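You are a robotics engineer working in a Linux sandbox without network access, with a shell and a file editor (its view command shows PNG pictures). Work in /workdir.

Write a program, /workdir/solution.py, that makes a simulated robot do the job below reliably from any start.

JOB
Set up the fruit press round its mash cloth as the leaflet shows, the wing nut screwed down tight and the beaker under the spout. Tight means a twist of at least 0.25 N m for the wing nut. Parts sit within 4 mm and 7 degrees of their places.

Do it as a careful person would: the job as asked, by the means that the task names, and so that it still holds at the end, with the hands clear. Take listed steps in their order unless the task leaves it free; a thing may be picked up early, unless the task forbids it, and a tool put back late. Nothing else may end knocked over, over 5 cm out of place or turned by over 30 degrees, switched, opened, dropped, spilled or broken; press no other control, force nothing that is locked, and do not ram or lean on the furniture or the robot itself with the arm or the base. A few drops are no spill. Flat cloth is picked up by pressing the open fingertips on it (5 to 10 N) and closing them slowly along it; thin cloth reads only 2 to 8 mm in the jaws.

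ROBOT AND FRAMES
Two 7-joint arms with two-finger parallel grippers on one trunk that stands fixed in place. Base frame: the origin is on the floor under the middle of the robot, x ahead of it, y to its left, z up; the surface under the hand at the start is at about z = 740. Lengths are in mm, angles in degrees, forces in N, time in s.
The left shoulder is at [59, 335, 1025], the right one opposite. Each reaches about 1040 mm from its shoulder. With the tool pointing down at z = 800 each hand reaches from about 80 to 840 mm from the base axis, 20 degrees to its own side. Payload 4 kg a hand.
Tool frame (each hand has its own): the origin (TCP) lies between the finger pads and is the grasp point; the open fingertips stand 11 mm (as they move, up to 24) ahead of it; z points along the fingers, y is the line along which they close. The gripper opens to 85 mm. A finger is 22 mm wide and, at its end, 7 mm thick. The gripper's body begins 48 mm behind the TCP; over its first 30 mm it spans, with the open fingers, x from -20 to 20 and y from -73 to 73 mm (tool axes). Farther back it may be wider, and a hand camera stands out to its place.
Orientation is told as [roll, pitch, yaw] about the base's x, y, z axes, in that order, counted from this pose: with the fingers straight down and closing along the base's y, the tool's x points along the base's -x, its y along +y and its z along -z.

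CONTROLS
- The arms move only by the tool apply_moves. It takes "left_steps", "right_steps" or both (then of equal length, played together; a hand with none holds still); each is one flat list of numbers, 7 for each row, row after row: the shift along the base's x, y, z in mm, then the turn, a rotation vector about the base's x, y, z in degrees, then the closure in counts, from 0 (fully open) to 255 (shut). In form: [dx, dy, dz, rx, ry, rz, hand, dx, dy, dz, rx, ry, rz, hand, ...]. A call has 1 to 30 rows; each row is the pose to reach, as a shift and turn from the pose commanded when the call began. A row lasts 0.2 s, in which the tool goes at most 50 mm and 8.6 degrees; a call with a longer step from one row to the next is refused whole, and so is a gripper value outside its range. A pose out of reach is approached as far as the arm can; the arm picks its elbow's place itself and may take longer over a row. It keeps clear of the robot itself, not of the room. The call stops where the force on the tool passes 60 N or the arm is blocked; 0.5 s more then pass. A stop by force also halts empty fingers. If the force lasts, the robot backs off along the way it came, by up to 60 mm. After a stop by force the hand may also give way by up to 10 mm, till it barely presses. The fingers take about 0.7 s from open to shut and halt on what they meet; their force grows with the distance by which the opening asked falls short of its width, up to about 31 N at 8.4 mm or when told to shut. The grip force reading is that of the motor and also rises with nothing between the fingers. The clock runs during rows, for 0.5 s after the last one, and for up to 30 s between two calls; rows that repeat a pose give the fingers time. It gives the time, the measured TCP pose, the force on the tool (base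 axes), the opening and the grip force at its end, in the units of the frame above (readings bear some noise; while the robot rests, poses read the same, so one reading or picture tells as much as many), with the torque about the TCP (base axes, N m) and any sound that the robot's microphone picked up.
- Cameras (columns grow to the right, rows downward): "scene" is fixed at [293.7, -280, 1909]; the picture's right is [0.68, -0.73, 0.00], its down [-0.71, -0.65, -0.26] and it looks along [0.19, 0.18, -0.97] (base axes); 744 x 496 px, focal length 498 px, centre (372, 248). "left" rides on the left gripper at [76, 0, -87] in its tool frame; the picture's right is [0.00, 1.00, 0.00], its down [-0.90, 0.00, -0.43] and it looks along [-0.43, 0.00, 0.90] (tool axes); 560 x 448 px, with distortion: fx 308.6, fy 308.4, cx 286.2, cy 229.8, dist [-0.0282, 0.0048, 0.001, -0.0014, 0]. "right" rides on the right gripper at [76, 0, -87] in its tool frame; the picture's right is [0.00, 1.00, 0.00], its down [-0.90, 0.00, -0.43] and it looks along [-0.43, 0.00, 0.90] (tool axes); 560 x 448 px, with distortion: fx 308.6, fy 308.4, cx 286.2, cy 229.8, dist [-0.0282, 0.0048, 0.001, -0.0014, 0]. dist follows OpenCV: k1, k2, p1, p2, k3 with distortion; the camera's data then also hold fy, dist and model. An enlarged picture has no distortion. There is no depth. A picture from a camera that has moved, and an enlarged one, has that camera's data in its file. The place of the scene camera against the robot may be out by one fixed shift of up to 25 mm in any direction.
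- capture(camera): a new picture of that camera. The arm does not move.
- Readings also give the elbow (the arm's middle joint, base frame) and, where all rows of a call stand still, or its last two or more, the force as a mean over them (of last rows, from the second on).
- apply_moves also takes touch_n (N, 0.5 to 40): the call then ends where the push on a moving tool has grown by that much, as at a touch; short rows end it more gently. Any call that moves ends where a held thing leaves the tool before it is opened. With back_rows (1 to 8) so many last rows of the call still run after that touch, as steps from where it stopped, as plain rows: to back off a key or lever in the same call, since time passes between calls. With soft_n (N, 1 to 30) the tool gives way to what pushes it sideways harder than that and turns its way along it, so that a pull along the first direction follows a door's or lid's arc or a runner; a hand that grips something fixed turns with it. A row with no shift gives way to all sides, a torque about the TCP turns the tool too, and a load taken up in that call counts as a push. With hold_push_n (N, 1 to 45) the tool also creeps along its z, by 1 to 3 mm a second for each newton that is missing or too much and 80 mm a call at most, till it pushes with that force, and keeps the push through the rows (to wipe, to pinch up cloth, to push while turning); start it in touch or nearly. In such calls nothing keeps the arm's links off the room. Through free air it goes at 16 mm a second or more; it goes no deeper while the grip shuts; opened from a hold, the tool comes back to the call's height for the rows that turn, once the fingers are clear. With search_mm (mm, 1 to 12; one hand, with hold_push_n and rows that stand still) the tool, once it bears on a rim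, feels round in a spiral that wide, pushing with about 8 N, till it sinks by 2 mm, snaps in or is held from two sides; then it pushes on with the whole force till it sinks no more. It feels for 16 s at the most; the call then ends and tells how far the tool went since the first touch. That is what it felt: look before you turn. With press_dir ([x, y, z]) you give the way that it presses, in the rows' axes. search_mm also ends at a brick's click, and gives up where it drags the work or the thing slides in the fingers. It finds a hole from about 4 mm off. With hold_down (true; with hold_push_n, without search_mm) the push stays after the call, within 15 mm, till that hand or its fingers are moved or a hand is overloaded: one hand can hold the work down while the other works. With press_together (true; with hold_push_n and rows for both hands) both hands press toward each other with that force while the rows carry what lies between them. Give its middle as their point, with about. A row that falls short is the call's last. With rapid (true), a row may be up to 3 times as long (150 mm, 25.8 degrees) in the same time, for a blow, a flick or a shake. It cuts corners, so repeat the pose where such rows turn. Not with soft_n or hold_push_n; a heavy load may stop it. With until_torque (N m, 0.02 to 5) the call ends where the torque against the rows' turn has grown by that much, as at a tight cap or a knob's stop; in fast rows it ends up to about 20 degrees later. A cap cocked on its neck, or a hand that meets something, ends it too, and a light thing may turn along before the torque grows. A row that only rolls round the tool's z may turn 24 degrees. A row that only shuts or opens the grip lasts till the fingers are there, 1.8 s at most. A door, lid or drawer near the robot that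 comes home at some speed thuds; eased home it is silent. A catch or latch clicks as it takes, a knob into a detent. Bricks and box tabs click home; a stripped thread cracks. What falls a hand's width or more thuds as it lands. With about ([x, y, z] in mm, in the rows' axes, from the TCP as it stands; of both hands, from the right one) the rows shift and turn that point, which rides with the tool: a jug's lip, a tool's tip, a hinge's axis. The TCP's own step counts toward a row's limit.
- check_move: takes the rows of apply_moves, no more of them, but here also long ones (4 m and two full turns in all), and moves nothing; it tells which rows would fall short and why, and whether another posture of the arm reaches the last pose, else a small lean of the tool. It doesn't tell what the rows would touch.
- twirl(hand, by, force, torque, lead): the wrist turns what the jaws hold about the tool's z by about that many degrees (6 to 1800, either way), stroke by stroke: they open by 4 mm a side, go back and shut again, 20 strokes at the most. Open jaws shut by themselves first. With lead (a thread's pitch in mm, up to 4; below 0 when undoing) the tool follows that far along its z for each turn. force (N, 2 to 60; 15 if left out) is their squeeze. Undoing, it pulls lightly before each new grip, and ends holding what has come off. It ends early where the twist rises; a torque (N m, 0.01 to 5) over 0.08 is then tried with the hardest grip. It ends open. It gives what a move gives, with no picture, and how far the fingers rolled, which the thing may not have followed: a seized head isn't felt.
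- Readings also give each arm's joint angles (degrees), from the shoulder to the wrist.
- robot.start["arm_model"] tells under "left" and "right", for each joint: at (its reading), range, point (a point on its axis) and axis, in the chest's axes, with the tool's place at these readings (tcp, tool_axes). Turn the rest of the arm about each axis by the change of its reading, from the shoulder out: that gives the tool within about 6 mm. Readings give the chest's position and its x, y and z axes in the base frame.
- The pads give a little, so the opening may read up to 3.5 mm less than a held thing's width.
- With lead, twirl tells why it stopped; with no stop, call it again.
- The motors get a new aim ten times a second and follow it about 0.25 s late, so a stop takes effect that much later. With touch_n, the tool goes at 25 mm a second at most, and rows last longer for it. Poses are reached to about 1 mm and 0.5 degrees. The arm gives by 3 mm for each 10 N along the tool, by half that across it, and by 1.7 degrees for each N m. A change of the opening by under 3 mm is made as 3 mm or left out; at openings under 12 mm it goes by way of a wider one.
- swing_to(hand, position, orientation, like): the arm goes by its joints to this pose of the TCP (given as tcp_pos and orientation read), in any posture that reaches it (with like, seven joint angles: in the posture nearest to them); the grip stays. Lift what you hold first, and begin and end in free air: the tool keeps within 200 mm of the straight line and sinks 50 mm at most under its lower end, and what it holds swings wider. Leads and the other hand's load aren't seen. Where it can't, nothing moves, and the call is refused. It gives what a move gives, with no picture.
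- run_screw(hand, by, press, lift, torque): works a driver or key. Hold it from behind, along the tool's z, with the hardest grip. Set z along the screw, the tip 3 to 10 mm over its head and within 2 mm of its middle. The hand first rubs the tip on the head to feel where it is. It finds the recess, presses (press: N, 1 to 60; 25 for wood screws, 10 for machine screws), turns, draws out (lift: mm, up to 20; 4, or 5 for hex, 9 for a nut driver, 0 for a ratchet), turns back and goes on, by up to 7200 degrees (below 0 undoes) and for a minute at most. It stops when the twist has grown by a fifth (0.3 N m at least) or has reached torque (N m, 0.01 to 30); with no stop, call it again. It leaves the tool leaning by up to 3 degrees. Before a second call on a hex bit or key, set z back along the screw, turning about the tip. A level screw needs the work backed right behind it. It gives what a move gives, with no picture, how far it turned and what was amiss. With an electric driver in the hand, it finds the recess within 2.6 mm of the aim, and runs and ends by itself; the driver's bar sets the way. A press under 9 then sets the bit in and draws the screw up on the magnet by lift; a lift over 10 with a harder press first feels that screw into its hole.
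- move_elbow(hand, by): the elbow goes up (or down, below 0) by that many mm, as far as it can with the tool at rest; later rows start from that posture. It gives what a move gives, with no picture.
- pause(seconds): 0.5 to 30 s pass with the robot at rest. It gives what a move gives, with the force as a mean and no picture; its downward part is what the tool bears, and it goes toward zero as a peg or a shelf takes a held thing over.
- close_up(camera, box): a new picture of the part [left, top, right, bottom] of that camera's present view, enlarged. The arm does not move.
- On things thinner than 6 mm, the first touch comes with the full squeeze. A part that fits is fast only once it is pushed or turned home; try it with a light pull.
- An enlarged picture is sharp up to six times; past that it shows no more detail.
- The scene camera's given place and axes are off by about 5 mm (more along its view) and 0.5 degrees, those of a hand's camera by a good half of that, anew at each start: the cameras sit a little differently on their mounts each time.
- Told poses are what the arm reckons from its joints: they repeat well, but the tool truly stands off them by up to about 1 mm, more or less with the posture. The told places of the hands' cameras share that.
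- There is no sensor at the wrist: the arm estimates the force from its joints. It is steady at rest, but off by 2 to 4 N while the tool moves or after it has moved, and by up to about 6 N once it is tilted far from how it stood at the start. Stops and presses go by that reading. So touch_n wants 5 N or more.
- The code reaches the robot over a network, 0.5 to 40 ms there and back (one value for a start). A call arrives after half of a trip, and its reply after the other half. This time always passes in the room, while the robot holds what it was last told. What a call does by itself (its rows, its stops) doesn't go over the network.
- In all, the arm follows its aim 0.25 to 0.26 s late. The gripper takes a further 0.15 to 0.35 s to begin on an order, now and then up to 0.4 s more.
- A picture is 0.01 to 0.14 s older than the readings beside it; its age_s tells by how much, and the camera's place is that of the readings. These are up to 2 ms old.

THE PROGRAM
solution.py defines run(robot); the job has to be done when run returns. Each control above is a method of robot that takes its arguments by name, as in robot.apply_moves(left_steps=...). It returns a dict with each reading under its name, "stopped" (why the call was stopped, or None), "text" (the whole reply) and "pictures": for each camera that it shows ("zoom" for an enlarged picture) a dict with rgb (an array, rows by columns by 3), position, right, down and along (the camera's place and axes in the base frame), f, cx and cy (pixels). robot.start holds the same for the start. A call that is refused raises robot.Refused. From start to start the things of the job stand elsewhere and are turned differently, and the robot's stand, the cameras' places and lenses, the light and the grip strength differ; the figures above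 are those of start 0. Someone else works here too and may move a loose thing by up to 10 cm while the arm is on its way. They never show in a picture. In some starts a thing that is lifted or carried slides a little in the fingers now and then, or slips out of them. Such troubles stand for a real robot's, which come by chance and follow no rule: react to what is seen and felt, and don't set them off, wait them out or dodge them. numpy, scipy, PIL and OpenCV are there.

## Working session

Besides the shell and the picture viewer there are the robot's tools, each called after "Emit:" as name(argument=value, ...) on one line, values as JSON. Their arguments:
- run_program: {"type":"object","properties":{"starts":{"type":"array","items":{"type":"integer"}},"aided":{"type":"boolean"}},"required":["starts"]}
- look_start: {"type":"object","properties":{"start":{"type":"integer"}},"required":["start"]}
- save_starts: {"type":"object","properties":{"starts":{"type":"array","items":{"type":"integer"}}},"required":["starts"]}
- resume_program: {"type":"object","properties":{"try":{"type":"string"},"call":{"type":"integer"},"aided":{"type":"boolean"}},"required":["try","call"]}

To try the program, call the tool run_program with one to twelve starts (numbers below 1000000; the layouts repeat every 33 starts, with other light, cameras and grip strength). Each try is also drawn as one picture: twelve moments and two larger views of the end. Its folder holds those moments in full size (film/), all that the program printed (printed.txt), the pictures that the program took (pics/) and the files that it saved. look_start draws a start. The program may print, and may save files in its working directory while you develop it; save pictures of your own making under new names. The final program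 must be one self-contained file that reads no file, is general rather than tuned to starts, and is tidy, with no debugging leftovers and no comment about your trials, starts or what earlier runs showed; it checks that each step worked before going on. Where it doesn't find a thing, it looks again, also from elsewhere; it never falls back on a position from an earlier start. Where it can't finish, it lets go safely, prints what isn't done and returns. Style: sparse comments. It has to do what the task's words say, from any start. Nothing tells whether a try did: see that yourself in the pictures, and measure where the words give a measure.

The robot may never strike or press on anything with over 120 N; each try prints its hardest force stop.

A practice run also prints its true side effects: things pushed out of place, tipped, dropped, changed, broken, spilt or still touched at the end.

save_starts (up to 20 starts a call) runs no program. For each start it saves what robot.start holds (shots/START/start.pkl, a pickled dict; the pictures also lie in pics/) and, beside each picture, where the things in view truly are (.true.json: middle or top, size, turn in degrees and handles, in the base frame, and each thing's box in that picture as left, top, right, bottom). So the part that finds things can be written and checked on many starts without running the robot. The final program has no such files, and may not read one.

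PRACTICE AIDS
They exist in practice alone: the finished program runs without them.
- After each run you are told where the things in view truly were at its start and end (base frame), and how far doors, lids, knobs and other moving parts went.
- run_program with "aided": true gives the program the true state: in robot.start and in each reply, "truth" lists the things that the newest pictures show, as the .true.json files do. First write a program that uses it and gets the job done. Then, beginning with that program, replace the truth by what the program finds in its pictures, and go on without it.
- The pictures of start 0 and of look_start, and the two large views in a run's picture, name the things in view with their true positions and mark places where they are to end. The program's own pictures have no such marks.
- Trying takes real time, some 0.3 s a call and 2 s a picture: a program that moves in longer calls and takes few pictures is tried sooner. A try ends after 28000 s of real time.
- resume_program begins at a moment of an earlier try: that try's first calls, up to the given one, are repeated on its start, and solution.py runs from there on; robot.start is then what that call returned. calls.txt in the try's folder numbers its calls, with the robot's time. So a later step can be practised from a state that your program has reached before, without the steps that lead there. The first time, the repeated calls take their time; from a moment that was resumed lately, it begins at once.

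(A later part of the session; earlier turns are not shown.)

```bash
cd /workdir; cat src/70_handle.py
```

```text
# ---------------------------------------------------------------- taking parts and putting them down

HELD = np.array([0.6, 0.5, 0.6, 0.8, 1.2, 0.8])
SAGGED = np.array([0.5, 0.5, 5.0, 0.8, 3.0, 0.8])
SLID = np.array([3.0, 1.5, 3.0, 3.0, 6.0, 3.0])
NEARBY = ON_TABLE * [0.4, 0.4, 3, 3, 3, 0.5]


class Handler(Workplace):
    def pictures(self, arm, thing):
        """The hand's view, and an enlarged one as well if the thing is small."""
        views = [arm.look()]
        if thing.kind is STAPLE:
            pose = views[0].tool @ arm.hold if thing is arm.load else thing.pose
            views.append(arm.look(apply(pose, (0, 0, -12)), 32))
        return views

    def confirm(self, arm, thing):
        """Fits a thing that is about to be taken to a fresh view; raises if it is not there."""
        views, screens = self.pictures(arm, thing), screens_of(self.things, thing)
        before = thing.pose
        fit = settle(views, thing, screens, NEARBY, 2.5)
        if fit < 0.5:
            found = Thing(thing.kind, before)
            sweep_table(views[:1], found, screens, 12, 12)
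            fit, thing.pose = max((fit, thing.pose), (settle(views, found, screens, NEARBY, 2.5) - 0.08, found.pose),
                                  key=lambda option: option[0])
        colours, _ = self.colours_of(views[:1], thing)
        note(f"confirm {thing.kind.name} {difference(before, thing.pose)} e{fit:.2f} c{colours:.2f}")  # dev
        sketch(views, [thing], "confirm")  # dev
        if fit < 0.3 or colours < (0.05 if thing.kind in (NUT, STAPLE) else 0.3) and not self.on_press(thing):
            thing.pose = before
            raise Setback(f"the {thing.kind.name} is not where it was")
        return views[0]

    def take(self, move):
        arm, grip, thing = self.arms[move.side], move.grip, move.thing
        on_thing = inverse(thing.pose) @ move.source @ grip.pose
        opening = pick_opening(arm.side, thing.pose @ on_thing, grip.width, self.things)[1]
        arm.ask_gap(opening)
        self.travel(arm, raised(thing.pose @ on_thing, LIFT))
        view = self.confirm(arm, thing)
        aim = thing.pose @ on_thing @ inverse(view.tool) @ arm.pose
        met = arm.glide(raised(aim, 32), 8) or arm.glide(aim, 5, touch=8)
        if not met:
            arm.set_gap(grip.width - 5 if thing.kind is BEAKER else 0)
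        note(f"  gripped {met} gap {arm.gap} of {grip.width} force {arm.force} off {difference(aim, arm.pose)}")  # dev
        if met or abs(arm.gap - grip.width) > 3.4:
            thing.bad_grips.append(grip.pose)
            arm.set_gap(opening)
            arm.glide(raised(aim, LIFT), 8)
            raise Setback(f"the fingers did not get hold of the {thing.kind.name}")
        thing.pose, thing.place = thing.pose @ on_thing @ inverse(grip.pose), None
        arm.load, arm.grip, arm.hold, arm.grasp = thing, grip, inverse(grip.pose), inverse(grip.pose)
        if arm.glide(raised(aim, 25), 5, touch=12) or arm.glide(raised(aim, LIFT), 10):
            if arm.holding:
                arm.glide(aim, 5, touch=12)
                self.let_go(arm, 4)
            raise Setback(f"the {thing.kind.name} did not come up")
        arm.take_bearing()
        self.check_hold(arm, self.pictures(arm, thing))

    def check_hold(self, arm, views):
        """Measures anew how the load sits in the fingers, in which it may have slid."""
        thing, tool, screens = arm.load, views[0].tool, screens_of(self.things, arm.load)
        pads = tool @ shift(z=fingertip(arm.gap) - 6)
        swung = [nudge(pads, [0, 0, 0, 0, angle, 0]) @ tool @ arm.grasp for angle in range(-30, 31, 5)]
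        slid = sweep(views[:1], thing.shape, swung, tool[:3, [0, 2]].T, 14, 2.0, screens)
        hanging = pads @ turn(y=np.degrees(np.arctan2(-tool[2, 0], -tool[2, 2])))
        options = []
        for start, spread, doubt in ((tool @ arm.grasp, HELD, 0), (tool @ arm.grasp, SAGGED, 0.02), (slid, SLID, 0.06)):
            thing.pose = start
            motion, fit = refine(views, [thing], spread, screens, hanging, 2.0 if spread is HELD else 3.0)
            if spread is HELD:
                doubt = 0.06 * max(np.linalg.norm(difference(pads, motion @ pads)[:3]) - 0.9, 0)
            options.append((fit - doubt, motion @ start))
        fit, thing.pose = max(options, key=lambda option: option[0])
        arm.hold = inverse(tool) @ thing.pose
        note(f"  hold {difference(np.eye(4), arm.hold @ arm.grip.pose)} e{'/'.join(f'{o[0]:.2f}' for o in options)} gap {arm.gap} f {arm.force}")  # dev
        if fit < 0.2 or not arm.holding:
            raise Setback(f"the {thing.kind.name} is not in the fingers as it was")
        if np.abs(difference(np.eye(4), arm.hold @ inverse(arm.grasp))).max() > 2.5:
            arm.grasp = arm.hold

    def between_lugs(self, views, goal):
        """A staple's goal, moved to the middle between the two holes as these views show them."""
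        lugs = [Thing(LUG, self.base.pose @ turn(z=90 - 90 * np.sign((inverse(self.base.pose) @ goal)[1, 3]))
                      @ shift(*LUG_HOLE * [k, 1], TRAY_FLOOR + LUG_TOP)) for k in (1, -1)]
        before = np.array([lug.pose[:3, 3] for lug in lugs])
        for lug in lugs:
            settle(views, lug, screens_of(self.of_kind(STAPLE)), ON_TABLE * [0.2, 0.2, 1, 1, 1, 0.1], 1.5)
        after = np.array([lug.pose[:3, 3] for lug in lugs])
        note("  lugs", apply(inverse(self.base.pose), after).ravel())  # dev
        a, b = before[1] - before[0], after[1] - after[0]
        return moved(goal, np.r_[(after - before).mean(0), np.degrees(np.cross(unit(a), unit(b))) * 0.5 * UP])

    def follow(self, spot, goal):
        """One of the spot's poses, moved as the press has moved since."""
        return self.base.pose @ inverse(spot.press) @ goal if spot.place else goal

    def sight(self, arm, spot, goal):
        """The aim that would bring the load to its goal, as the hand's camera now sees the two."""
        views = self.pictures(arm, arm.load)
        self.check_hold(arm, views)
        if spot.place:
            self.check_assembly(views)
        goal = self.follow(spot, goal)
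        if spot.place and spot.place.kind is STAPLE:
            goal = self.between_lugs(views, goal)
        sketch(views, self.assembly + [arm.load], "sight")  # dev
        return goal @ inverse(arm.load.pose) @ arm.pose

    def line_up(self, arm, spot, goal):
        """Brings the load over its seat; gives the aim at which it would sit there."""
        for attempt in range(3):
            arm.take_bearing()
            seat = self.sight(arm, spot, goal)
            error = difference(arm.aim @ arm.hold, shift(*spot.way_in[-1]) @ seat @ arm.hold)
            note(f"  line up {error} lag {difference(arm.aim, arm.pose)}")  # dev
            if np.abs(error).max() > 12:
                raise Setback(f"the {arm.load.kind.name} has shifted in the fingers")
            if np.abs(error).max() < 1.5 or attempt == 2:
                return seat
            arm.glide(shift(*spot.way_in[-1]) @ seat, 3)

    def lower(self, arm, spot, seat):
        """Lowers the load till it bears; tells how far above the seat that was."""
        top = arm.aim[2, 3] - seat[2, 3]
        heights = [top] + [z for z in (*range(46, 12, -4), 12, 10, 8, 6, 4, 2, 0.5, -1, -1) if z < top - 1]
        stopped = arm.feel([shift(*spot.at_height(z)) @ seat for z in heights], 8)
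        note(f"  lowered: {(stopped or '')[:18]} left {arm.pose[2, 3] - seat[2, 3]:.1f} force {arm.force} lag {difference(arm.aim, arm.pose)}")  # dev
        if not arm.holding:
            raise Setback(f"the {arm.load.kind.name} slipped out")
        return arm.pose[2, 3] - seat[2, 3]

    def goal_cost(self, arm, spot):
        """The cost of putting the load down at this spot as it is held now, and the best pose's index."""
        return best_goal(arm.side, arm.load.kind, Grip(inverse(arm.hold), arm.grip.width, 0), spot,
                         [thing for thing in self.things if thing is not arm.load])

    def put(self, arm, spot):
        thing, index = arm.load, self.goal_cost(arm, spot)[1]
        if index is None:
            raise Setback(f"the {thing.kind.name} cannot be put there as it is held")
        goal = spot.poses[index]
        self.travel(arm, shift(*spot.way_in[0]) @ self.follow(spot, goal) @ inverse(arm.hold))
        seat = self.sight(arm, spot, goal)
        if np.abs(difference(arm.aim, shift(*spot.way_in[0]) @ seat)).max() > 6:
            raise Setback(f"the {thing.kind.name} has shifted in the fingers")
        try:
            self.seat(arm, spot, goal, seat)
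        except Setback:
            for offset in spot.way_in[::-1]:
                if arm.holding and offset[2] > arm.aim[2, 3] - seat[2, 3]:
                    arm.glide(shift(*offset) @ seat, 5, touch=12)
            raise
        thing.pose = self.follow(spot, goal)
        if thing.kind is NUT:
            thing.pose = thing.pose @ turn(z=heading(arm.pose @ arm.hold) - heading(thing.pose))
        self.let_go(arm, spot.slack)

    def seat(self, arm, spot, goal, seat):
        for offset in spot.way_in[1:]:
            if arm.glide(shift(*offset) @ seat, 5, touch=10):
                raise Setback(f"the {arm.load.kind.name} met something on its way in")
        allowance = np.inf if not spot.place else 2.5 if spot.place.kind is BLOCK else 5.0
        for miss in ((0, 0), (1, 0), (-1, 0), (0, 1), (0, -1)):
            seat = self.line_up(arm, spot, goal)
            mark("lower")  # dev
            if self.lower(arm, spot, nudge(self.base.pose, [*miss, 0, 0, 0, 0]) @ seat) < allowance:
                if not spot.place or spot.place.kind is not NUT or self.start_thread(arm):
                    return
            arm.glide(shift(*spot.way_in[-1]) @ seat, 5, touch=12)
        raise Misfit(f"the {arm.load.kind.name} does not go into its place")

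    def start_thread(self, arm):
        """Presses the nut on while turning it a little; tells whether a light pull then finds it fast."""
        start = arm.pose
        axis = shift(*(start @ arm.hold)[:3, 3])
        arm.play([nudge(axis, [0, 0, -depth, 0, 0, -angle]) @ start
                  for depth, angle in ((2, 0), (4, 0), (4, 0), (4, 5), (4, 10), (4, 15), (4, 20))])
        pressed = arm.pose
        arm.glide(raised(arm.aim, pressed[2, 3] - arm.aim[2, 3] + 3.5), 3)
        fast = arm.pose[2, 3] - pressed[2, 3] < 1.8
        note(f"  thread: pressed {pressed[2, 3] - start[2, 3]:.1f} z {(pressed @ arm.hold)[2, 3] - TABLE:.1f} rose {arm.pose[2, 3] - pressed[2, 3]:.1f} force {arm.force}")  # dev
        arm.glide(raised(arm.aim, -3.5), 3)
        return fast

    def let_go(self, arm, slack):
        arm.set_gap(arm.grip.width + 2 * slack)
        arm.load = None
        way = way_out(arm.side, arm.pose, arm.gap, self.things)[1]
        note(f"  let go: gap {arm.gap} force {arm.force} way {way}")  # dev
        start = arm.aim
        if arm.play([shift(*(share * way)) @ start for share in (0.04, 0.1, 0.18, 0.3, 0.45, 0.65, 0.85, 1, 1)]):
            raise Setback("the hand was caught on its way out")
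        arm.take_bearing()

    def carry_out(self, move):
        """Takes a part and puts it down; a part that is still held after a setback is tried again."""
        arm = self.arms[move.side]
        self.focus = arm, move.thing.pose[:3, 3]
        self.take(move)
        for attempt in range(3):
            try:
                return self.put(arm, move.spot)
            except Setback as setback:
                if not arm.holding or attempt == 2 or isinstance(setback, Misfit):
                    move.thing.bad_grips.append(move.grip.pose)
                    raise
                note("SETBACK, trying again:", setback)  # dev

    def set_down(self, arm):
        """Puts the load back on the table, by touch alone if need be."""
        thing = arm.load
        places = free_places(thing, self.things, 8)
        spots = [table_spot(thing.kind, place, range(0, 360, 15)) for place in places]
        if thing.kind is STAPLE:
            spots = [Spot(slot @ np.array(likenesses(STAPLE)), [(0, 0, 50), (0, 0, 27)]) for slot in self.free_slots()]
        with contextlib.suppress(Setback):
            self.check_hold(arm, self.pictures(arm, thing))
            for spot in sorted(spots, key=lambda spot: self.goal_cost(arm, spot)[0])[:1]:
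                self.put(arm, spot)
        if arm.holding:
            for place in places:
                over = from_course(arm.side, np.r_[place, TABLE + 150, arm.course[3:]])[0]
                over[:2, 3] += place - apply(over @ arm.hold, thing.shape.middle)[:2]
                if strain(arm.side, np.array([over, raised(over, -130)]), True).max() < 1:
                    with contextlib.suppress(Setback):
                        self.travel(arm, over)
                        break
            arm.glide(raised(arm.aim, TABLE + 15 - arm.aim[2, 3]), 5, touch=8)
            self.focus = arm, arm.pose[:3, 3]
            thing.pose = arm.pose @ arm.hold
            self.let_go(arm, 8)
        self.back_off(arm)

    def back_off(self, arm):
        """Lifts the hand clear after a setback and takes note of a load that is gone."""
        self.rig.call("pause", seconds=1.0)
        arm.aim = arm.pose
        if arm.load and not arm.holding:
            self.things.remove(arm.load)
            self.focus, arm.load = (arm, arm.pose[:3, 3]), None
        others = [thing for thing in self.things if thing is not arm.load]
        if clearance(arm.side, [arm.pose], hand_balls(arm.gap, arm.load and arm.load.shape, arm.hold), others)[0] < 4:
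            way = 40 * UP if arm.load else way_out(arm.side, arm.pose, arm.gap, others)[1]
            arm.glide(shift(*way) @ arm.aim, 5, touch=15)
```

```bash
cd /workdir; cat src/30_view.py src/35_fit.py
```

```text
# ---------------------------------------------------------------- pictures

def ramp(x, low, high):
    return np.clip((x - low) / (high - low), 0, 1)


def contrast(change):
    """The size of a change of colour, with hue counting for more than brightness."""
    grey = change.mean(-1, keepdims=True)
    return np.sqrt(grey[..., 0] ** 2 + 2.0 * ((change - grey) ** 2).sum(-1))


class Camera:
    """What has been learnt of a camera: how it sits on its mount, where the tool is, and its colour cast."""

    def __init__(self):
        self.mount, self.tool_offsets, self.casts = np.eye(4), [], []

    @property
    def tool(self):
        first = self.tool_offsets[0]
        return moved(first, np.mean([difference(first, offset) for offset in self.tool_offsets[:8]], 0))


class View:
    """A picture and the pose of its camera, whose axes are right, down and along."""

    def __init__(self, picture, camera):
        self.camera = camera
        self.rgb = np.asarray(picture["rgb"])
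        self.height, self.width = self.rgb.shape[:2]
        self.told = np.eye(4)
        axes = np.array([picture[k] for k in ("right", "down", "along")], float).T
        self.told[:3, :3] = Rotation.from_matrix(axes).as_matrix()
        self.told[:3, 3] = picture["position"]
        self.focal = np.array([picture["f"], picture.get("fy", picture["f"])], float)
        self.centre = np.array([picture["cx"], picture["cy"]], float)
        self.dist = picture.get("dist")
        self.tones = cv2.GaussianBlur(self.rgb.astype(np.float32) + 4, (0, 0), 0.8)
        self.screens, self.edge_cache = [], {}

    @property
    def pose(self):
        return self.told @ self.camera.mount

    @property
    def eye(self):
        return self.pose[:3, 3]

    def project(self, points):
        local = apply(inverse(self.pose), points)
        x, y = np.moveaxis(local[..., :2] / np.maximum(local[..., 2:], 1.0), -1, 0)
        if self.dist is not None:
            k1, k2, p1, p2, k3 = self.dist
            r2 = np.minimum(x * x + y * y, 3.0)
            g = 1 + r2 * (k1 + r2 * (k2 + r2 * k3))
            x, y = (x * g + 2 * p1 * x * y + p2 * (r2 + 2 * x * x), y * g + p1 * (r2 + 2 * y * y) + 2 * p2 * x * y)
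        return np.stack([x, y], -1) * self.focal + self.centre

    def scale(self, point):
        """Pixels to the millimetre at this point."""
        return self.focal[0] / max((point - self.eye) @ self.pose[:3, 2], 30.0)

    def at_height(self, pixel, z):
        """The point at this height that shows in this pixel."""
        aim = np.array(pixel, float)
        for _ in range(3):
            ray = self.pose[:3, :3] @ np.r_[(aim - self.centre) / self.focal, 1]
            aim += pixel - self.project(self.eye + 100 * ray)
        return self.eye + ray * (z - self.eye[2]) / min(ray[2], -1e-3)

    def inside(self, pixels, border=2):
        return ((pixels > border) & (pixels < [self.width - border, self.height - border])).all(-1)

    def read(self, image, pixels):
        grid = (pixels - 0.5).astype(np.float32)
        return cv2.remap(image, grid[..., 0], grid[..., 1], cv2.INTER_LINEAR, borderMode=cv2.BORDER_REPLICATE)

    def hidden(self, points, screens):
        out = np.zeros(len(points), bool)
        for shape, pose, margin in screens:
            back = inverse(pose)
            local, eye = apply(back, points), apply(back, self.eye)
            sight = eye - local
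            along = np.clip(((shape.middle - local) * sight).sum(1) / (sight * sight).sum(1), 0, 1)
            near = np.linalg.norm(local + along[:, None] * sight - shape.middle, axis=1) < shape.radius + margin
            near &= ~out
            if near.any():
                out[near] = shape.hides(local[near], eye, margin)
        return out

    def visible(self, shape, pose, screens=()):
        index = shape.facing(apply(inverse(pose), self.eye))
        points = apply(pose, shape.points[index])
        ahead = (points - self.eye) @ self.pose[:3, 2] > 20
        keep = ahead & self.inside(self.project(points))
        index, points = index[keep], points[keep]
        return index[~self.hidden(points, list(screens) + self.screens)]

    def profiles(self, shape, pose, index, reach):
        """Pixels and normals of these edge samples, and contrast and brightness across each, pixel by pixel."""
        points = apply(pose, shape.points[index])
        pixels = self.project(points)
        along = unit(self.project(points + 0.5 * shape.tangents[index] @ pose[:3, :3].T) - pixels)
        across = along[:, ::-1] * [1, -1]
        grid = pixels[:, None] + np.arange(-reach - 1, reach + 2)[:, None] * across[:, None]
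        tones = sum(self.read(self.tones, grid + s * along[:, None]) for s in (-1.5, 0, 1.5)) / 3
        return pixels, across, contrast((tones[:, 2:] - tones[:, :-2]) / 2), tones[:, 1:-1].mean(2)

    def edge_maps(self, tolerance):
        """For eight directions, how surely an edge runs that way within this many pixels."""
        if 0 not in self.edge_cache:
            dx, dy = (cv2.Sobel(np.sqrt(self.tones), cv2.CV_32F, *order) / 8 for order in ((1, 0), (0, 1)))
            angles = np.arange(8, dtype=np.float32) * np.float32(np.pi / 8)
            strength = np.array([contrast(dy * np.cos(a) - dx * np.sin(a)) for a in angles])
            self.edge_cache[0] = ramp(strength, 0.08, 0.6) * (strength / (strength.max(0) + 1e-6)) ** 6
        if tolerance not in self.edge_cache:
            disc = cv2.getStructuringElement(cv2.MORPH_ELLIPSE, (2 * tolerance + 1,) * 2)
            self.edge_cache[tolerance] = np.array([cv2.GaussianBlur(cv2.dilate(m, disc), (0, 0), 0.6 * tolerance)
                                                   for m in self.edge_cache[0]])
        return self.edge_cache[tolerance]

    def learn_cast(self):
        """The table's colour, taken from the bluer part of what lies at its height."""
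        grid = np.mgrid[400:800:8, -500:500:8, TABLE:TABLE + 1].reshape(3, -1).T
        grid = grid[self.inside(self.project(grid))]
        grid = grid[~self.hidden(grid, self.screens)]
        if len(grid) > 200:
            tones = self.read(cv2.blur(self.rgb, (5, 5)), self.project(grid)[None])[0] + 8.0
            warmth = tones[:, 0] / tones[:, 2]
            low, high = np.percentile(warmth, [10, 40])
            self.camera.casts.append(np.median(tones[(warmth >= low) & (warmth <= high)], 0))

    def colours(self):
        """For each paint, how likely each pixel is to show it."""
        smooth = cv2.GaussianBlur(self.rgb.astype(np.float32), (0, 0), 0.6) + 8
        tones = np.log(smooth / np.median(self.camera.casts, 0).astype(np.float32))
        light, rg, gb = tones.mean(2), tones[..., 0] - tones[..., 1], tones[..., 1] - tones[..., 2]
        red = ramp(rg - gb, 0.2, 0.4)
        green = ramp(-rg, 0.1, 0.25) * ramp(gb, 0.05, 0.2)
        bleached = 0.14 * ramp(smooth.max(2), 215, 255)
        wood = ramp(rg + gb + bleached, 0.27, 0.45) * (1 - red) * (1 - green)
        blue = ramp(-rg - gb, 0.1, 0.3)
        plain = (1 - red) * (1 - green) * (1 - wood) * (1 - blue)
        table = (plain > 0.5) & (np.abs(light) < 0.45)
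        light = light - (np.median(light[table]) if table.any() else 0)
        share, around, hue = (cv2.blur(plain * image, (91, 91)) for image in (1, light, rg))
        shade = np.minimum(around / (share + 0.01), 0) - light
        warmer = ramp(cv2.GaussianBlur(plain * (rg - hue / (share + 0.01)), (0, 0), 1.2), 0.004, 0.022)
        dark = plain * (0.55 * ramp(shade, 0.2, 0.55) * (1 - warmer) + warmer * ramp(shade, -0.1, 0.2))
        return dict(red=red, green=green, wood=wood, blue=blue, dark=dark,
                    paper=np.maximum(ramp(light, 0.1, 0.3), red + wood))

    def paint(self, shape, pose, canvas, inks, scale=1.0, corner=(0, 0)):
        """Fills the outline of each solid on the canvas with its ink, the lowest first."""
        points = apply(pose, shape.corners)
        depths = (points - self.eye) @ self.pose[:3, 2]
        pixels = ((self.project(points) - corner) * scale - 0.5).clip(-4000, 4000)
        pixels = np.round(pixels * 16).astype(np.int32)
        for k in np.argsort([points[part, 2].mean() for part in shape.parts]):
            part = shape.parts[k]
            if depths[part].max() > 25:
                cv2.fillConvexPoly(canvas, cv2.convexHull(pixels[part][depths[part] > 5]), inks[k], shift=4)
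        return canvas

    def clear_of(self, screens):
        """One where neither the fingers nor these other things show."""
        free = np.ones((self.height, self.width), np.uint8)
        for shape, pose, _ in list(screens) + self.screens:
            self.paint(shape, pose, free, [0] * len(shape.parts))
        return cv2.erode(free, np.ones((5, 5), np.uint8)).astype(np.float32)


# ---------------------------------------------------------------- fitting shapes to pictures

ON_TABLE = np.array([8, 8, 0.1, 0.03, 0.03, 8])
SURENESS = 0.1  # mm: one picture never places a thing better than this, however many edges it shows


def edge_pull(view, shape, pose, index, blur):
    """How far each edge sample is from an edge of the picture, its weight, and how that changes as it moves."""
    points = apply(pose, shape.points[index])
    scale = view.scale(apply(pose, shape.middle))
    blur = max(blur * scale, 0.9)
    reach = int(2.2 * blur + 3)
    pixels, across, strength, brightness = view.profiles(shape, pose, index, reach)
    before, middle, after = strength[:, :-2], strength[:, 1:-1], strength[:, 2:]
    peaks = np.where((middle >= before) & (middle > after), ramp(middle / np.sqrt(brightness[:, 1:-1]), 0.12, 1.2), 0)
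    offsets = np.arange(1 - reach, reach) + np.clip(
        0.5 * (before - after) / np.minimum(before - 2 * middle + after, -1e-6), -0.5, 0.5)
    votes = np.sqrt(peaks) * np.exp(-0.5 * (offsets / blur) ** 2)
    best = np.arange(len(index)), votes.argmax(1)
    trust = votes[best] ** 2 / (votes.sum(1) + 0.05)
    length = np.minimum(shape.lengths[index] * scale / 10, 1)
    weights = trust * length / (0.15 + 0.25 * blur ** 2 + (0.15 * scale) ** 2)
    weights /= 1 + weights.sum() * (SURENESS * scale) ** 2
    slopes = np.stack([((view.project(points + 0.05 * e) - pixels) * across).sum(1) for e in np.eye(3)], 1) / 0.05
    return offsets[best], weights, slopes, points, votes[best]


def twist_rows(slopes, points, frame):
    return np.c_[slopes @ frame[:3, :3], np.radians(np.cross(points - frame[:3, 3], slopes)) @ frame[:3, :3]]


def nudge(frame, twist):
    """The motion that shifts and turns things along and about the axes of this frame."""
    return frame @ moved(np.eye(4), twist) @ inverse(frame)


def refine(views, things, spread, screens, frame, reach=3.0, twist=np.zeros(6)):
    """The motion, within spread along the frame's axes, that fits these things' edges best, and the fit."""
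    for step, blur in enumerate(np.r_[np.geomspace(reach, 0.35, 6), 0.35]):
        motion = nudge(frame, twist)
        if step in (0, 3):
            seen = [(view, thing, view.visible(thing.shape, motion @ thing.pose, screens + screens_of(things, thing)))
                    for view in views for thing in things]
        normal, target, votes = np.diag(1 / spread ** 2), -twist / spread ** 2, []
        for view, thing, index in seen:
            if len(index) > 3:
                offsets, weights, slopes, points, vote = edge_pull(view, thing.shape, motion @ thing.pose, index, blur)
                rows = twist_rows(slopes, points, shift(*(frame[:3, :3] @ twist[:3])) @ frame)
                normal, target = normal + rows.T @ (rows * weights[:, None]), target + rows.T @ (weights * offsets)
                votes.append(vote)
        if not votes:
            return np.eye(4), 0.0
        twist = twist + np.linalg.solve(normal, target)
    return nudge(frame, twist), np.concatenate(votes).mean()


def settle(views, thing, screens, spread=ON_TABLE, reach=3.0):
    """Fits a thing that lies still to the views; tells how well its edges fit."""
    frame = shift(*apply(thing.pose, thing.shape.middle))
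    motion, fit = refine(views, [thing], spread, screens, frame, reach)
    thing.pose = motion @ thing.pose
    return fit


def sweep(views, shape, poses, axes, extent, step, screens):
    """Of these poses, shifted by up to extent along two axes, the one whose edges fit the views best."""
    offsets = np.arange(-extent, extent + 0.1, step)
    shifts = np.stack(np.meshgrid(offsets, offsets), -1).reshape(-1, 2) @ axes
    found = []
    for pose in poses:
        total, count = np.zeros(len(shifts)), 20
        for view in views:
            index = view.visible(shape, pose, screens)
            index = index[::1 + len(index) // 200]
            if len(index):
                points = apply(pose, shape.points[index])
                along = view.project(points + 0.5 * shape.tangents[index] @ pose[:3, :3].T) - view.project(points)
                ways = np.round(np.arctan2(along[:, 1], along[:, 0]) * 8 / np.pi).astype(int) % 8
                maps = view.edge_maps(int(np.clip(0.6 * step * view.scale(apply(pose, shape.middle)), 1, 8)))
                pixels = view.project(points + shifts[:, None]).clip(0, [view.width - 1, view.height - 1]).astype(int)
                total, count = total + maps[ways, pixels[..., 1], pixels[..., 0]].sum(1), count + len(index)
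        found.append((total.max() / count, shift(*shifts[total.argmax()]) @ pose))
    return max(found, key=lambda entry: entry[0])[1]


def sweep_table(views, thing, screens, extent, angle, step=2.0):
    about = shift(*apply(thing.pose, thing.shape.middle))
    poses = [nudge(about, [0, 0, 0, 0, 0, yaw]) @ thing.pose for yaw in range(-angle, angle + 1, 6)]
    thing.pose = sweep(views, thing.shape, poses, np.eye(3)[:2], extent, step, screens)


def calibrate(views, things):
    """Fits the cameras' mounts together with the poses of the things that they show."""
    cameras = list(dict.fromkeys(view.camera for view in views))
    seen = [(view, k, view.visible(thing.shape, thing.pose, screens_of(things, thing)))
            for view in views for k, thing in enumerate(things)]
    spread = np.r_[np.tile([3, 3, 5, 0.4, 0.4, 0.4], len(cameras)), np.tile(ON_TABLE, len(things))]
    total = np.zeros(len(spread))
    for blur in (3.5, 2.5, 2.0, 1.5, 1.0, 0.7, 0.5, 0.35, 0.35):
        normal, target = np.diag(1 / spread ** 2), -total / spread ** 2
        frames = [shift(*thing.pose[:3, 3]) for thing in things]
        for view, k, index in seen:
            if len(index) > 20:
                offsets, weights, slopes, points, _ = edge_pull(view, things[k].shape, things[k].pose, index, blur)
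                rows = np.c_[-twist_rows(slopes, points, view.pose), twist_rows(slopes, points, frames[k])]
                columns = (6 * np.array([[cameras.index(view.camera)], [len(cameras) + k]]) + np.arange(6)).ravel()
                normal[np.ix_(columns, columns)] += rows.T @ (rows * weights[:, None])
                target[columns] += rows.T @ (weights * offsets)
        step = np.linalg.solve(normal, target)
        total += step
        for camera, change in zip(cameras, step.reshape(-1, 6)):
            camera.mount = camera.mount @ moved(np.eye(4), change)
        for thing, frame, change in zip(things, frames, step.reshape(-1, 6)[len(cameras):]):
            thing.pose = nudge(frame, change) @ thing.pose


def screens_of(things, but=None):
    return [(thing.shape, thing.pose, 0.3) for thing in things if thing is not but]


# ---------------------------------------------------------------- finding things by colour and outline

class Patch:
    """The part of a view round some pixels, shrunk so that outlines can be matched against it quickly."""

    def __init__(self, view, kind, free, pixel, scale, slack=0.0):
        self.view, self.kind = view, kind
        self.scale = min(1.0, 40 / (kind.shape.radius * scale))
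        self.half = int(1.45 * kind.shape.radius * scale * self.scale) + 6
        self.slack = int(slack * self.scale)
        size = 2 * (self.half + self.slack)
        warp = np.c_[np.eye(2) * self.scale, size / 2 - 0.5 + (0.5 - np.asarray(pixel)) * self.scale]

        def cut(image):
            return cv2.warpAffine(cv2.GaussianBlur(image, (0, 0), 0.4 / self.scale), warp, (size, size))

        self.pixel, self.free = np.asarray(pixel), cut(free)
        self.maps = {paint: cut(view.colours[paint] * free) for paint in kind.paints}

    def masks(self, pose):
        inks = [1 + (self.kind.paints.index(p) + 1 if p in self.kind.paints else 0) for p in self.kind.shape.paints]
        canvas = np.zeros((2 * self.half,) * 2, np.uint8)
        corner = self.view.project(apply(pose, self.kind.shape.middle)) - self.half / self.scale
        self.view.paint(self.kind.shape, pose, canvas, inks, self.scale, corner)
        near = cv2.dilate((canvas > 0).astype(np.float32), np.ones((3, 3), np.uint8))
        ring = cv2.dilate(near, np.ones((7, 7), np.uint8)) - near
        return [(canvas == k + 2).astype(np.float32) for k in range(len(self.kind.paints))], ring

    def match(self, pose):
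        """The best score that this pose reaches when shifted over the table, and the shifted pose."""
        masks, ring = self.masks(pose)
        area = sum(mask.sum() for mask in masks) + 1e-6
        score = sum(cv2.matchTemplate(2 * self.maps[paint] - self.free, mask, cv2.TM_CCORR)
                    for paint, mask in zip(self.kind.paints, masks)) / area
        score -= cv2.matchTemplate(sum(self.maps.values()), ring, cv2.TM_CCORR) / (ring.sum() + 1e-6)
        _, best, _, place = cv2.minMaxLoc(score)
        middle = apply(pose, self.kind.shape.middle)
        found = self.view.at_height(self.pixel + (np.array(place) - self.slack) / self.scale, middle[2])
        return best, shift(*(found - middle)) @ pose


def colour_fit(views, kind, pose, screens):
    """How well the colours in and round the outline fit, and in how many whole views that was seen."""
    total = count = 0.0
    for view in views:
        middle = apply(pose, kind.shape.middle)
        if (middle - view.eye) @ view.pose[:3, 2] > 40 and view.inside(view.project(middle), -60):
            patch = Patch(view, kind, view.clear_of(screens), view.project(middle), view.scale(middle))
            masks, ring = patch.masks(pose)
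            shown = sum((mask * patch.free).sum() for mask in masks)
            if shown > 3:
                inside = sum((mask * patch.maps[paint]).sum() for paint, mask in zip(kind.paints, masks)) / shown
                outside = (ring * sum(patch.maps.values())).sum() / max((ring * patch.free).sum(), 0.3 * ring.sum())
                share = (shown / sum(mask.sum() for mask in masks)) ** 2
                total, count = total + share * (inside - outside), count + share
    return total / max(count, 1e-6), count


def sightings(view, kind, rests, screens, floor):
    """Scores and poses of the likeliest place of this kind in each patch of its colour."""
    free = view.clear_of(screens)
    marked = (view.colours[kind.paints[0]] * free > 0.5).astype(np.uint8)
    marked = cv2.morphologyEx(marked, cv2.MORPH_CLOSE, np.ones((5, 5), np.uint8))
    for left, top, width, height, area in cv2.connectedComponentsWithStats(marked)[2][1:]:
        pixel = np.array([left + width / 2, top + height / 2])
        middle = view.at_height(pixel, floor + apply(rests[0], kind.shape.middle)[2])
        scale = view.scale(middle)
        if not (280 < middle[0] < 1100 and abs(middle[1]) < 800 and area > kind.least_area * scale ** 2):
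            continue
        size = kind.shape.radius * scale
        patch = Patch(view, kind, free, pixel, scale, max(max(width, height) / 2 - 0.4 * size, 0.45 * size))
        for rest in rests:
            lying = shift(*middle[:2], floor) @ shift(*-apply(rest, kind.shape.middle)[:2])
            period = kind.period if tilt(rest) < 1 else 360
            about = shift(*middle)
            best = max((patch.match(nudge(about, [0, 0, 0, 0, 0, yaw]) @ lying @ rest)
                        for yaw in range(0, period, 15)), key=lambda found: found[0])
            if best[0] > 0.15:
                about = shift(*apply(best[1], kind.shape.middle))
                yield max((patch.match(nudge(about, [0, 0, 0, 0, 0, yaw]) @ best[1]) for yaw in range(-9, 10, 3)),
                          key=lambda found: found[0])


def find(views, kind, count, known, rests=None, floor=None):
    """Up to count things of this kind that the views show, besides the known ones."""
    found = []
    while len(found) < count:
        screens, scored = screens_of(known + found), []
        seen = [sighting for view in views
                for sighting in sightings(view, kind, rests or [kind.upright], screens, floor or TABLE)]
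        for _, pose in sorted(seen, key=lambda sighting: -sighting[0])[:10 * count]:
            if not any(alike(kind, pose, other.pose) for _, other in scored):
                thing = Thing(kind, pose)
                if kind is NUT:
                    sweep_table(views, thing, screens, 14, 24)
                edges = settle(views, thing, screens, reach=2 if kind is NUT else 5)
                colours, shown = colour_fit(views, kind, thing.pose, screens)
                note(f"  {kind.name} {thing.pose[:2, 3].round()} {heading(thing.pose):.0f} {_:.2f} e{edges:.2f} c{colours:.2f} n{shown:.1f}")  # dev
                scored.append((edges * colours * min(shown / 0.5, 1), thing))
        before = len(found)
        for score, thing in sorted(scored, key=lambda entry: -entry[0]):
            if score > kind.least_score and len(found) < count and not any(overlap(thing, t) for t in known + found):
                found.append(thing)
        if len(found) == before:
            break
    return found


def find_leaflet(views, known):
    """The leaflet, by the foot of its sheet in a plan of the table pieced together from the views."""
    grid = np.moveaxis(np.mgrid[620:1120:4, -800:800:4, TABLE:TABLE + 1][..., 0], 0, -1)
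    total, count = np.zeros(grid.shape[:2]), 0.5
    for view in views:
        pixels = view.project(grid)
        free = view.read(view.clear_of(screens_of(known)), pixels) * view.inside(pixels)
        total, count = total + free * (2 * view.read(view.colours["paper"], pixels) - 1), count + free
    plan = (total / count).astype(np.float32)
    pattern = np.zeros((61, 141), np.float32)
    pattern[24:36, 9:132] = -1
    pattern[30:36, 17:124] = 1
    found = []
    for yaw in range(-30, 31, 2):
        turned = cv2.warpAffine(pattern, cv2.getRotationMatrix2D((70, 30), yaw, 1), pattern.shape[::-1])
        scores = cv2.filter2D(plan, -1, turned, borderType=cv2.BORDER_CONSTANT)
        place = grid[np.unravel_index(scores.argmax(), scores.shape)]
        found.append((scores.max(), shift(*place) @ turn(z=yaw)))
    leaflet = Thing(LEAFLET, max(found, key=lambda entry: entry[0])[1])
    fit = settle(views, leaflet, screens_of(known), reach=7)
    note(f"  leaflet {leaflet.pose[:2, 3].round()} {heading(leaflet.pose):.0f} {max(f[0] for f in found):.0f} e{fit:.2f}")  # dev
    return [leaflet] if fit > 0.3 else []


def alike(kind, a, b, distance=10, angle=12):
    steps = [difference(a @ same, b) for same in likenesses(kind)]
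    return any(np.linalg.norm(s[:3]) < distance and np.linalg.norm(s[3:]) < angle for s in steps)


def overlap(a, b):
    return any((y.shape.distance(apply(inverse(y.pose) @ x.pose, x.shape.points)) < -1).mean() > 0.04
               for x, y in ((a, b), (b, a))) or a.kind is b.kind and alike(a.kind, a.pose, b.pose)
```

```bash
cd /workdir; cat src/40_plan.py src/45_places.py
```

```text
# ---------------------------------------------------------------- grips

class Grip:
    """A way to pinch a part: the tool's pose in the part's frame."""

    def __init__(self, pose, width, cost):
        self.pose, self.width, self.cost = pose, width, cost


def pinches(frame, width, face, anchors, cost=0.0, widest=None):
    """Grips that close along the frame's y on a face (x0, x1, z0, z1), leaning every way about that line.

    With widest, the pads cover no more than that of the face's top edge, evenly about its middle.
    """
    x0, x1, z0, z1 = face
    spots = np.stack(np.meshgrid(np.linspace(x0, x1, 25), [0.0], np.linspace(z0, z1, 11)), -1).reshape(-1, 3)
    pad = np.mgrid[-11:11.1:0.5, 0:1, -37:0.1:0.5].reshape(3, -1).T
    area = (x1 - x0) * (z1 - z0)
    for (x, z), lean, bite in itertools.product(anchors, range(-176, 180, 8), (-1, 2, 5, 8)):
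        tip = shift(x, 0, z) @ turn(y=lean) @ turn(y=180) @ shift(z=bite)
        if widest:
            covered = apply(tip, pad)
            covered = covered[covered[:, 2] < z1, 0]
            if not len(covered) or np.ptp(covered) > widest or abs(lean) > 70:
                continue
            tip = shift(-(covered.min() + covered.max()) / 2) @ tip
        local = apply(inverse(tip), spots)
        held = ((np.abs(local[:, 0]) < 11) & (local[:, 2] < 0) & (local[:, 2] > -37)).mean() * area / min(area, 280)
        for flip in (0, 180) if held > 0.35 else ():
            yield Grip(frame @ tip @ turn(z=flip) @ shift(z=-fingertip(width)), width,
                       cost + 3 * max(1 - held, 0) ** 2 + abs(x) / 90)


@functools.lru_cache(maxsize=None)
def grips_of(kind):
    across, along = turn(z=90), (0, 12, -12, 22, -22, 29, -29)
    families = {
        BASKET: [(turn(z=25.2 * k) @ shift(59.9) @ across, 7, (-10, 10, 70, 92), [(0, 83), (0, 91)], 0.25 * k * k, 29)
                 for k in range(-2, 3)],
        BOARD: [(shift(NOTCH) @ across, 14, (-40, 40, 12, 25), [(x, 19) for x in along])],
        BLOCK: [(np.eye(4), 14, (-40, 40, 1.5, 18.5), [(x, 11) for x in along]),
                (across, 80, (-7, 7, 0, 20), [(0, 10)], 2.5)],
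        PLATE: [(np.eye(4), 30, (-1, 1, 9, 20), [(0, 13)])],
        NUT: [(turn(z=yaw), 27.2, (-1, 1, 2, 18), [(0, 9)], abs(yaw) / 35) for yaw in (0, 25, -25)],
        STAPLE: [(across, 30, (-3, 3, 3, 16), [(0, 9)]), (np.eye(4), 6, (-15, 15, 4, 16), [(0, 10)], 0.3)],
        BEAKER: [(np.eye(4), 50, (-1, 1, 26, 49), [(0, 33), (6, 33), (-6, 33)]),
                 (shift(y=22.4), 7, (-8, 8, 36, 52), [(0, 42)], 2.0)]}
    return [grip for family in families[kind] for grip in pinches(*family)]


# ---------------------------------------------------------------- clearance and routes

ROOMY = 20.0


def clearance(side, poses, balls, things):
    """For each tool pose, how far the balls it carries and the forearm stay from the things and the table."""
    poses = np.asarray(poses)
    points = balls[:, :3] @ poses[:, :3, :3].transpose(0, 2, 1) + poses[:, None, :3, 3]
    wrist = poses[:, :3, 3] - HAND_LENGTH * poses[:, :3, 2]
    forearm = np.linspace(wrist, posture(side, poses)[4], 7, axis=1)
    points, radii = np.concatenate([points, forearm], 1), np.r_[balls[:, 3], np.full(7, 52.0)]
    x, y, z = np.moveaxis(points, 2, 0).astype(np.float32)
    gaps = np.minimum((z - radii).min(1) - TABLE, ROOMY)
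    reach = (radii + ROOMY).astype(np.float32)
    for thing in things:
        corners = apply(thing.pose, thing.shape.corners).astype(np.float32)
        low, high = corners.min(0), corners.max(0)
        which, ball = np.nonzero((z < high[2] + reach) & (x > low[0] - reach) & (x < high[0] + reach)
                                 & (y > low[1] - reach) & (y < high[1] + reach))
        if len(which):
            distances = thing.shape.distance(apply(inverse(thing.pose), points[which, ball]))
            np.minimum.at(gaps, which, distances - radii[ball] - (10 if thing.kind is LEAFLET else 0))
    return gaps


def hand_balls(gap, load=None, in_hand=None):
    balls = gripper_balls(round(min(gap, OPEN)))
    if load is None:
        return balls
    points = apply(in_hand, load.points[::max(1, len(load.points) // 250)])
    return np.r_[balls, np.c_[points, np.zeros(len(points))]]


def within_reach(side, course):
    """This course, drawn in toward the shoulder until the arm reaches it."""
    course = course.copy()
    inward = unit(SHOULDER[:2] * [1, side] - course[:2])
    while posture(side, from_course(side, course))[0][0] > 705 and course[0] > 300:
        course[:2] += 8 * inward
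    return course


def plan_route(side, start, goal, balls, things, rng):
    """Courses from start to goal that keep in reach, clear of the things and well above the table."""
    ends = from_course(side, [start, goal])
    end_gaps, end_strain = clearance(side, ends, balls, things), strain(side, ends, True).max()

    def lowest(poses):
        return (poses[:, 2, :3] @ balls[:, :3].T - balls[:, 3]).min(1) + poses[:, 2, 3]

    def length(route):
        return np.abs(np.diff(route, axis=0) * [1, 1, 1, 1.5, 2, 2]).max(1)

    def passable(route):
        poses = from_course(side, np.concatenate([np.linspace(a, b, int(d / 12) + 2)
                                                  for a, b, d in zip(route, route[1:], length(route))]))
        if strain(side, poses, True).max() > max(1, end_strain + 0.02):
            return False
        away = poses[:, None, :3, 3] - ends[:, :3, 3]
        floor = (lowest(ends) - 12 + 0.8 * np.linalg.norm(away[..., :2], axis=2)).min(1)
        if (lowest(poses) < np.minimum(floor, TABLE + 100)).any():
            return False
        need = np.minimum((end_gaps - 1.5 + 0.06 * np.linalg.norm(away, axis=2)).min(1), 18)
        return all((clearance(side, poses[k::4], balls, things) >= need[k::4]).all() for k in range(min(4, len(poses))))

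    def above(course, z):
        return within_reach(side, np.r_[course[:2], max(course[2], z), course[3:]])

    routes = [[start, goal]]
    for z in range(860, 1150, 35):
        a, b = above(start, z), above(goal, z)
        routes += [[start, a, goal], [start, b, goal], [start, a, b, goal]]
    for attempt in range(4):
        for route in sorted((np.array(r) for r in routes), key=lambda r: (length(r) + 60).sum()):
            if passable(route):
                return route[np.r_[True, length(route) > 0.01]]
        routes = []
        for _ in range(80):
            z = rng.uniform(880, 1130)
            a, b = (above(c + rng.normal(0, [15, 15, 0, 0, 0, 0]) * attempt, z) for c in (start, goal))
            between = a + rng.uniform(0.2, 0.8) * (b - a) + rng.normal(0, [90, 90, 40, 0, 0, 0])
            between[4:] *= rng.uniform(1 - 0.3 * attempt, 1)
            routes.append([start, a, within_reach(side, between), b, goal])
    return None


# ---------------------------------------------------------------- choosing how to take a part and put it down

LIFT = 45.0


class Spot:
    """Where a part is to be put: poses that will do, and the way in, as shifts in the base frame."""

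    def __init__(self, poses, way_in, entry=((0, 0, 0),), place=None, press=None):
        self.poses, self.way_in = np.asarray(poses), np.asarray(way_in, float)
        self.entry = np.r_[self.way_in[-1:], entry]
        self.place, self.press = place, press
        self.slack = 3.0 if place else 6.0

    def at_height(self, z):
        """The shift on the last stretch of the way in, at this height above the seat."""
        return np.array([*(np.interp(z, self.entry[::-1, 2], self.entry[::-1, k]) for k in (0, 1)), z])


def awkwardness(side, poses, shifts):
    """A cost for tool poses, also when shifted so; infinite where the arm should not try."""
    worst = np.max([strain(side, shift(*s) @ poses) for s in [(0, 0, 0), *shifts]], axis=0)
    lean = np.degrees(np.arccos(np.clip(-poses[..., 2, 2], -1, 1)))
    sight = poses[..., 2, :3] @ unit(LENS)
    cost = 1.8 * worst ** 2 + 1.5 * ramp(worst, 0.9, 1) + (lean / 55) ** 2 + 2 * ramp(-sight, -0.8, -0.3)
    return np.where((worst < 1) & (lean < 70) & (side * poses[..., 1, 3] > -400), cost, np.inf)


def tightness(gap):
    return np.where(gap > 1.2, 1.2 * (1 - np.minimum(gap, 6) / 6) ** 2, np.inf)


def pick_opening(side, tool, width, things):
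    """The opening with which to come down round a part, and a cost for how tight that is."""
    path = [raised(tool, dz) for dz in (0, 12, 25, LIFT)]
    options = [(tightness(clearance(side, path, hand_balls(width + 2 * slack), things).min()) + extra,
                min(width + 2 * slack, OPEN)) for slack, extra in ((9, 0), (4.5, 0.4))]
    return min(options)


def ways_out(tool):
    return [unit(UP - tool[:3, 2]), -tool[:3, 2], UP, unit(UP - 3 * tool[:3, 2] * [1, 1, 0])]


def way_out(side, tool, gap, things):
    """The shift that takes the open hand away from a part, and the least clearance on the way."""
    options = []
    for way in ways_out(tool):
        path = np.array([shift(*(d * way)) @ tool for d in (0, 8, 16, 28, 42, 58)])
        if strain(side, path, True).max() < 1:
            gaps = clearance(side, path, hand_balls(gap), things)
            options.append((min(gaps.min(), 2.5) + 0.02 * gaps.sum(), gaps.min(), 58 * way))
    return max(options, key=lambda option: option[0])[1:] if options else (-1.0, 58 * UP)


def put_cost(side, kind, grip, pose, spot, things):
    tool = pose @ grip.pose
    corners = np.r_[spot.way_in, [[0, 0, 0]]]
    path = [shift(*s) @ tool for a, b in zip(corners, corners[1:]) for s in np.linspace(a, b, 3)]
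    gap = clearance(side, path, hand_balls(grip.width), things).min()
    if gap > 1.2:
        gap = min(gap, 2.5 + way_out(side, tool, grip.width + 2 * spot.slack, things + [Thing(kind, pose)])[0],
                  clearance(side, [tool], hand_balls(grip.width + 2 * spot.slack), things)[0] + 1)
    return tightness(gap)


def best_goal(side, kind, grip, spot, things, bound=np.inf):
    """The cost of putting a part down with this grip, and the index of the best of the spot's poses."""
    return cheapest(awkwardness(side, spot.poses @ grip.pose, spot.way_in), bound,
                    lambda js: clearance(side, spot.poses[js] @ grip.pose,
                                         hand_balls(grip.width + 2 * spot.slack), things) + 1,
                    lambda j: put_cost(side, kind, grip, spot.poses[j], spot, things))


class Move:
    """A part, lying in the pose source, taken to a spot by one arm with one grip."""

    def __init__(self, cost, thing, side, grip, source, spot):
        self.cost, self.thing, self.side, self.grip, self.source, self.spot = cost, thing, side, grip, source, spot


def choose_move(thing, spot, things, sides, bound=np.inf):
    """The best way to bring a thing to a spot in one go, or None; sides maps each arm's side to an extra cost."""
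    grips = grips_of(thing.kind)
    poses = np.array([grip.pose for grip in grips])
    sources = thing.pose @ np.array(likenesses(thing.kind))
    others = [other for other in things if other is not thing]
    usable = np.flatnonzero(((spot.poses[:, None] @ poses)[..., 2, 2] < -0.3).any(0))
    queue = []
    for side, extra in sides.items():
        take = awkwardness(side, sources[:, None] @ poses[usable], [LIFT * UP])
        put = awkwardness(side, spot.poses[:, None] @ poses[usable], spot.way_in).min(0)
        for k in np.flatnonzero(np.isfinite(take.min(0) + put)):
            grip = grips[usable[k]]
            cost = extra + grip.cost + sum(1.5 for old in thing.bad_grips if np.abs(difference(old, grip.pose)).max() < 10)
            queue.append((cost + take[:, k].min() + put[k], cost, side, grip, take[:, k]))
    best = None
    for least, cost, side, grip, take in sorted(queue, key=lambda entry: entry[0]):
        if least >= bound:
            break
        put, j = best_goal(side, thing.kind, grip, spot, others, bound - cost - take.min())
        if j is None:
            continue
        take, i = cheapest(take, bound - cost - put,
                           lambda js: clearance(side, sources[js] @ grip.pose, hand_balls(grip.width + 9), others),
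                           lambda i: pick_opening(side, sources[i] @ grip.pose, grip.width, things)[0])
        if cost + put + take < bound:
            best = Move(cost + put + take, thing, side, grip, sources[i], spot)
            bound = best.cost - 0.1
    return best


def choose_way(thing, spots, things, sides, bound=np.inf):
    """The best move to any of these spots; the first is preferred."""
    best = None
    for spot in spots:
        best = choose_move(thing, spot, things, sides, min(bound, best.cost - 0.6 if best else np.inf)) or best
    return best


def cheapest(costs, bound, quick_gaps, full_cost):
    """The least sum under the bound of a known cost and one that is slow to find, and its index."""
    best = np.inf, None
    hopeful = np.flatnonzero(costs < bound)
    if len(hopeful):
        for least, index in sorted(zip(costs[hopeful] + tightness(quick_gaps(hopeful)), hopeful)):
            if least >= min(bound, best[0] - 0.1):
                break
            best = min(best, (costs[index] + full_cost(index), index), key=lambda entry: entry[0])
    return best


def free_places(thing, things, count):
    """Places on the table, well apart, with room for this thing; the handiest first."""
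    grid = np.mgrid[430:700:15, -540:541:15].reshape(2, -1).T
    taken = np.concatenate([apply(other.pose, other.shape.points[::3])[:, :2] for other in things if other is not thing])
    room = cKDTree(taken).query(grid)[0] - np.linalg.norm((thing.shape.corners - thing.shape.middle)[:, :2], axis=1).max()
    costs = np.linalg.norm(grid - [480, 0], axis=1) / 300 + 2 * (1 - ramp(room, 0, 50))
    places = []
    for k in np.argsort(costs):
        if room[k] > 8 and len(places) < count and all(np.linalg.norm(grid[k] - place) > 90 for place in places):
            places.append(grid[k])
    return places


def table_spot(kind, place, yaws):
    """A spot on the table where a part stands upright, turned by any of these angles."""
    centred = shift(*-kind.shape.middle[:2]) @ kind.upright
    return Spot([shift(*place, TABLE) @ turn(z=yaw) @ centred for yaw in yaws], [(0, 0, 40), (0, 0, 14)])


def choose_detour(thing, spots, things, sides, bound):
    """The first of two moves that bring a thing to a spot by way of the table, or None."""
    best, others, period = None, [other for other in things if other is not thing], thing.kind.period
    for place, yaw in itertools.product(free_places(thing, things, 5), range(0, period, 30)):
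        stop = table_spot(thing.kind, place, range(yaw, yaw + 360, period))
        waiting = Thing(thing.kind, stop.poses[0])
        second = choose_way(waiting, spots, others + [waiting], dict.fromkeys(sides, 0), min(bound - 0.3, 4))
        first = second and choose_move(thing, stop, things, sides, bound - second.cost)
        if first:
            best, bound = first, first.cost + second.cost - 0.2
    return best


# ---------------------------------------------------------------- the leaflet's places, in the base's frame

class Place:
    """A part's pose in the press, its possible ways there through the air, and its way on while it slides in."""

    def __init__(self, name, kind, pose, ways_in, entry=((0, 0, 0),)):
        self.name, self.kind, self.pose = name, kind, pose
        self.ways_in, self.entry = np.array(ways_in, float), np.array(entry, float)

    def spots(self, press):
        turns = [turn(z=yaw) for yaw in range(0, 360, 15)] if self.kind is NUT else likenesses(self.kind)
        poses, axes = press @ self.pose @ np.array(turns), press[:3, :3].T
        return [Spot(poses, way_in @ axes, self.entry @ axes, self, press) for way_in in self.ways_in]


def pair(name, kind, pose, ways_in, entry=((0, 0, 0),)):
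    """Two places opposite each other."""
    return [Place(name, kind, T @ pose, apply(T, ways_in), apply(T, entry)) for T in (turn(z=0), turn(z=180))]


LAYER = CLOTH_TOP + BATTEN_TOP - 6
NUT_SEAT = LAYER + 54
STEPS = [
    pair("basket half", BASKET, shift(z=TRAY_FLOOR), [[(out + 4, 0, 50), (out, 0, 22), (2.5, 0, 19)] for out in (30, 12)],
         [(2.5, 0, 9), (0.5, 0, 4), (0.3, 0, 0)]),
    pair("staple", STAPLE, shift(0, LUG_HOLE[1], TRAY_FLOOR + LUG_TOP), [[(0, out, 55), (0, 0, 27)] for out in (8, 0)]),
    pair("half board", BOARD, shift(z=CLOTH_TOP), [[(out + 3, 0, 47), (out, 0, 30), (0.3, 0, 27)] for out in (25, 12)],
         [(0.3, 0, 20), (1.2, 0, 16), (1.2, 0, 7), (0.5, 0, 2)]),
    pair("lower block", BLOCK, shift(0, NOTCH, LAYER), [[(0, out, 35), (0, 0, 11)] for out in (16, 4)]),
    pair("upper block", BLOCK, shift(NOTCH, 0, LAYER + 14) @ turn(z=90), [[(out, 0, 35), (0, 0, 11)] for out in (16, 4)]),
    [Place("pressure plate", PLATE, shift(z=LAYER + 34), [[(0, 0, 62), (0, 0, 47)]])],
    [Place("wing nut", NUT, shift(z=SPINDLE_TOP - 12.5), [[(0, 0, 33), (0, 0, 18)]])],
    [Place("beaker", BEAKER, shift(*BEAKER_SPOT),
           [[(x, y, 32), (x, y, 6), (0, 0, 5)] for x, y in ((0, -19), (36, -4), (-36, -4))])]]


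def misfit(place, pose):
    """How far, in mm and degrees, a part with this pose in the base's frame is from its place."""
    middle = shift(*place.kind.shape.middle)
    steps = np.array([difference(place.pose @ same @ middle, pose @ middle) for same in likenesses(place.kind)])
    if place.kind in (PLATE, NUT, BEAKER):
        steps = np.array([[*steps[0, :3], tilt(pose), 0, 0]])
    if place.kind is NUT:
        steps[:, 2] -= steps[:, 2].clip(NUT_SEAT - place.pose[2, 3], 0)
    return min(np.linalg.norm(steps.reshape(-1, 2, 3), axis=2), key=sum)
```

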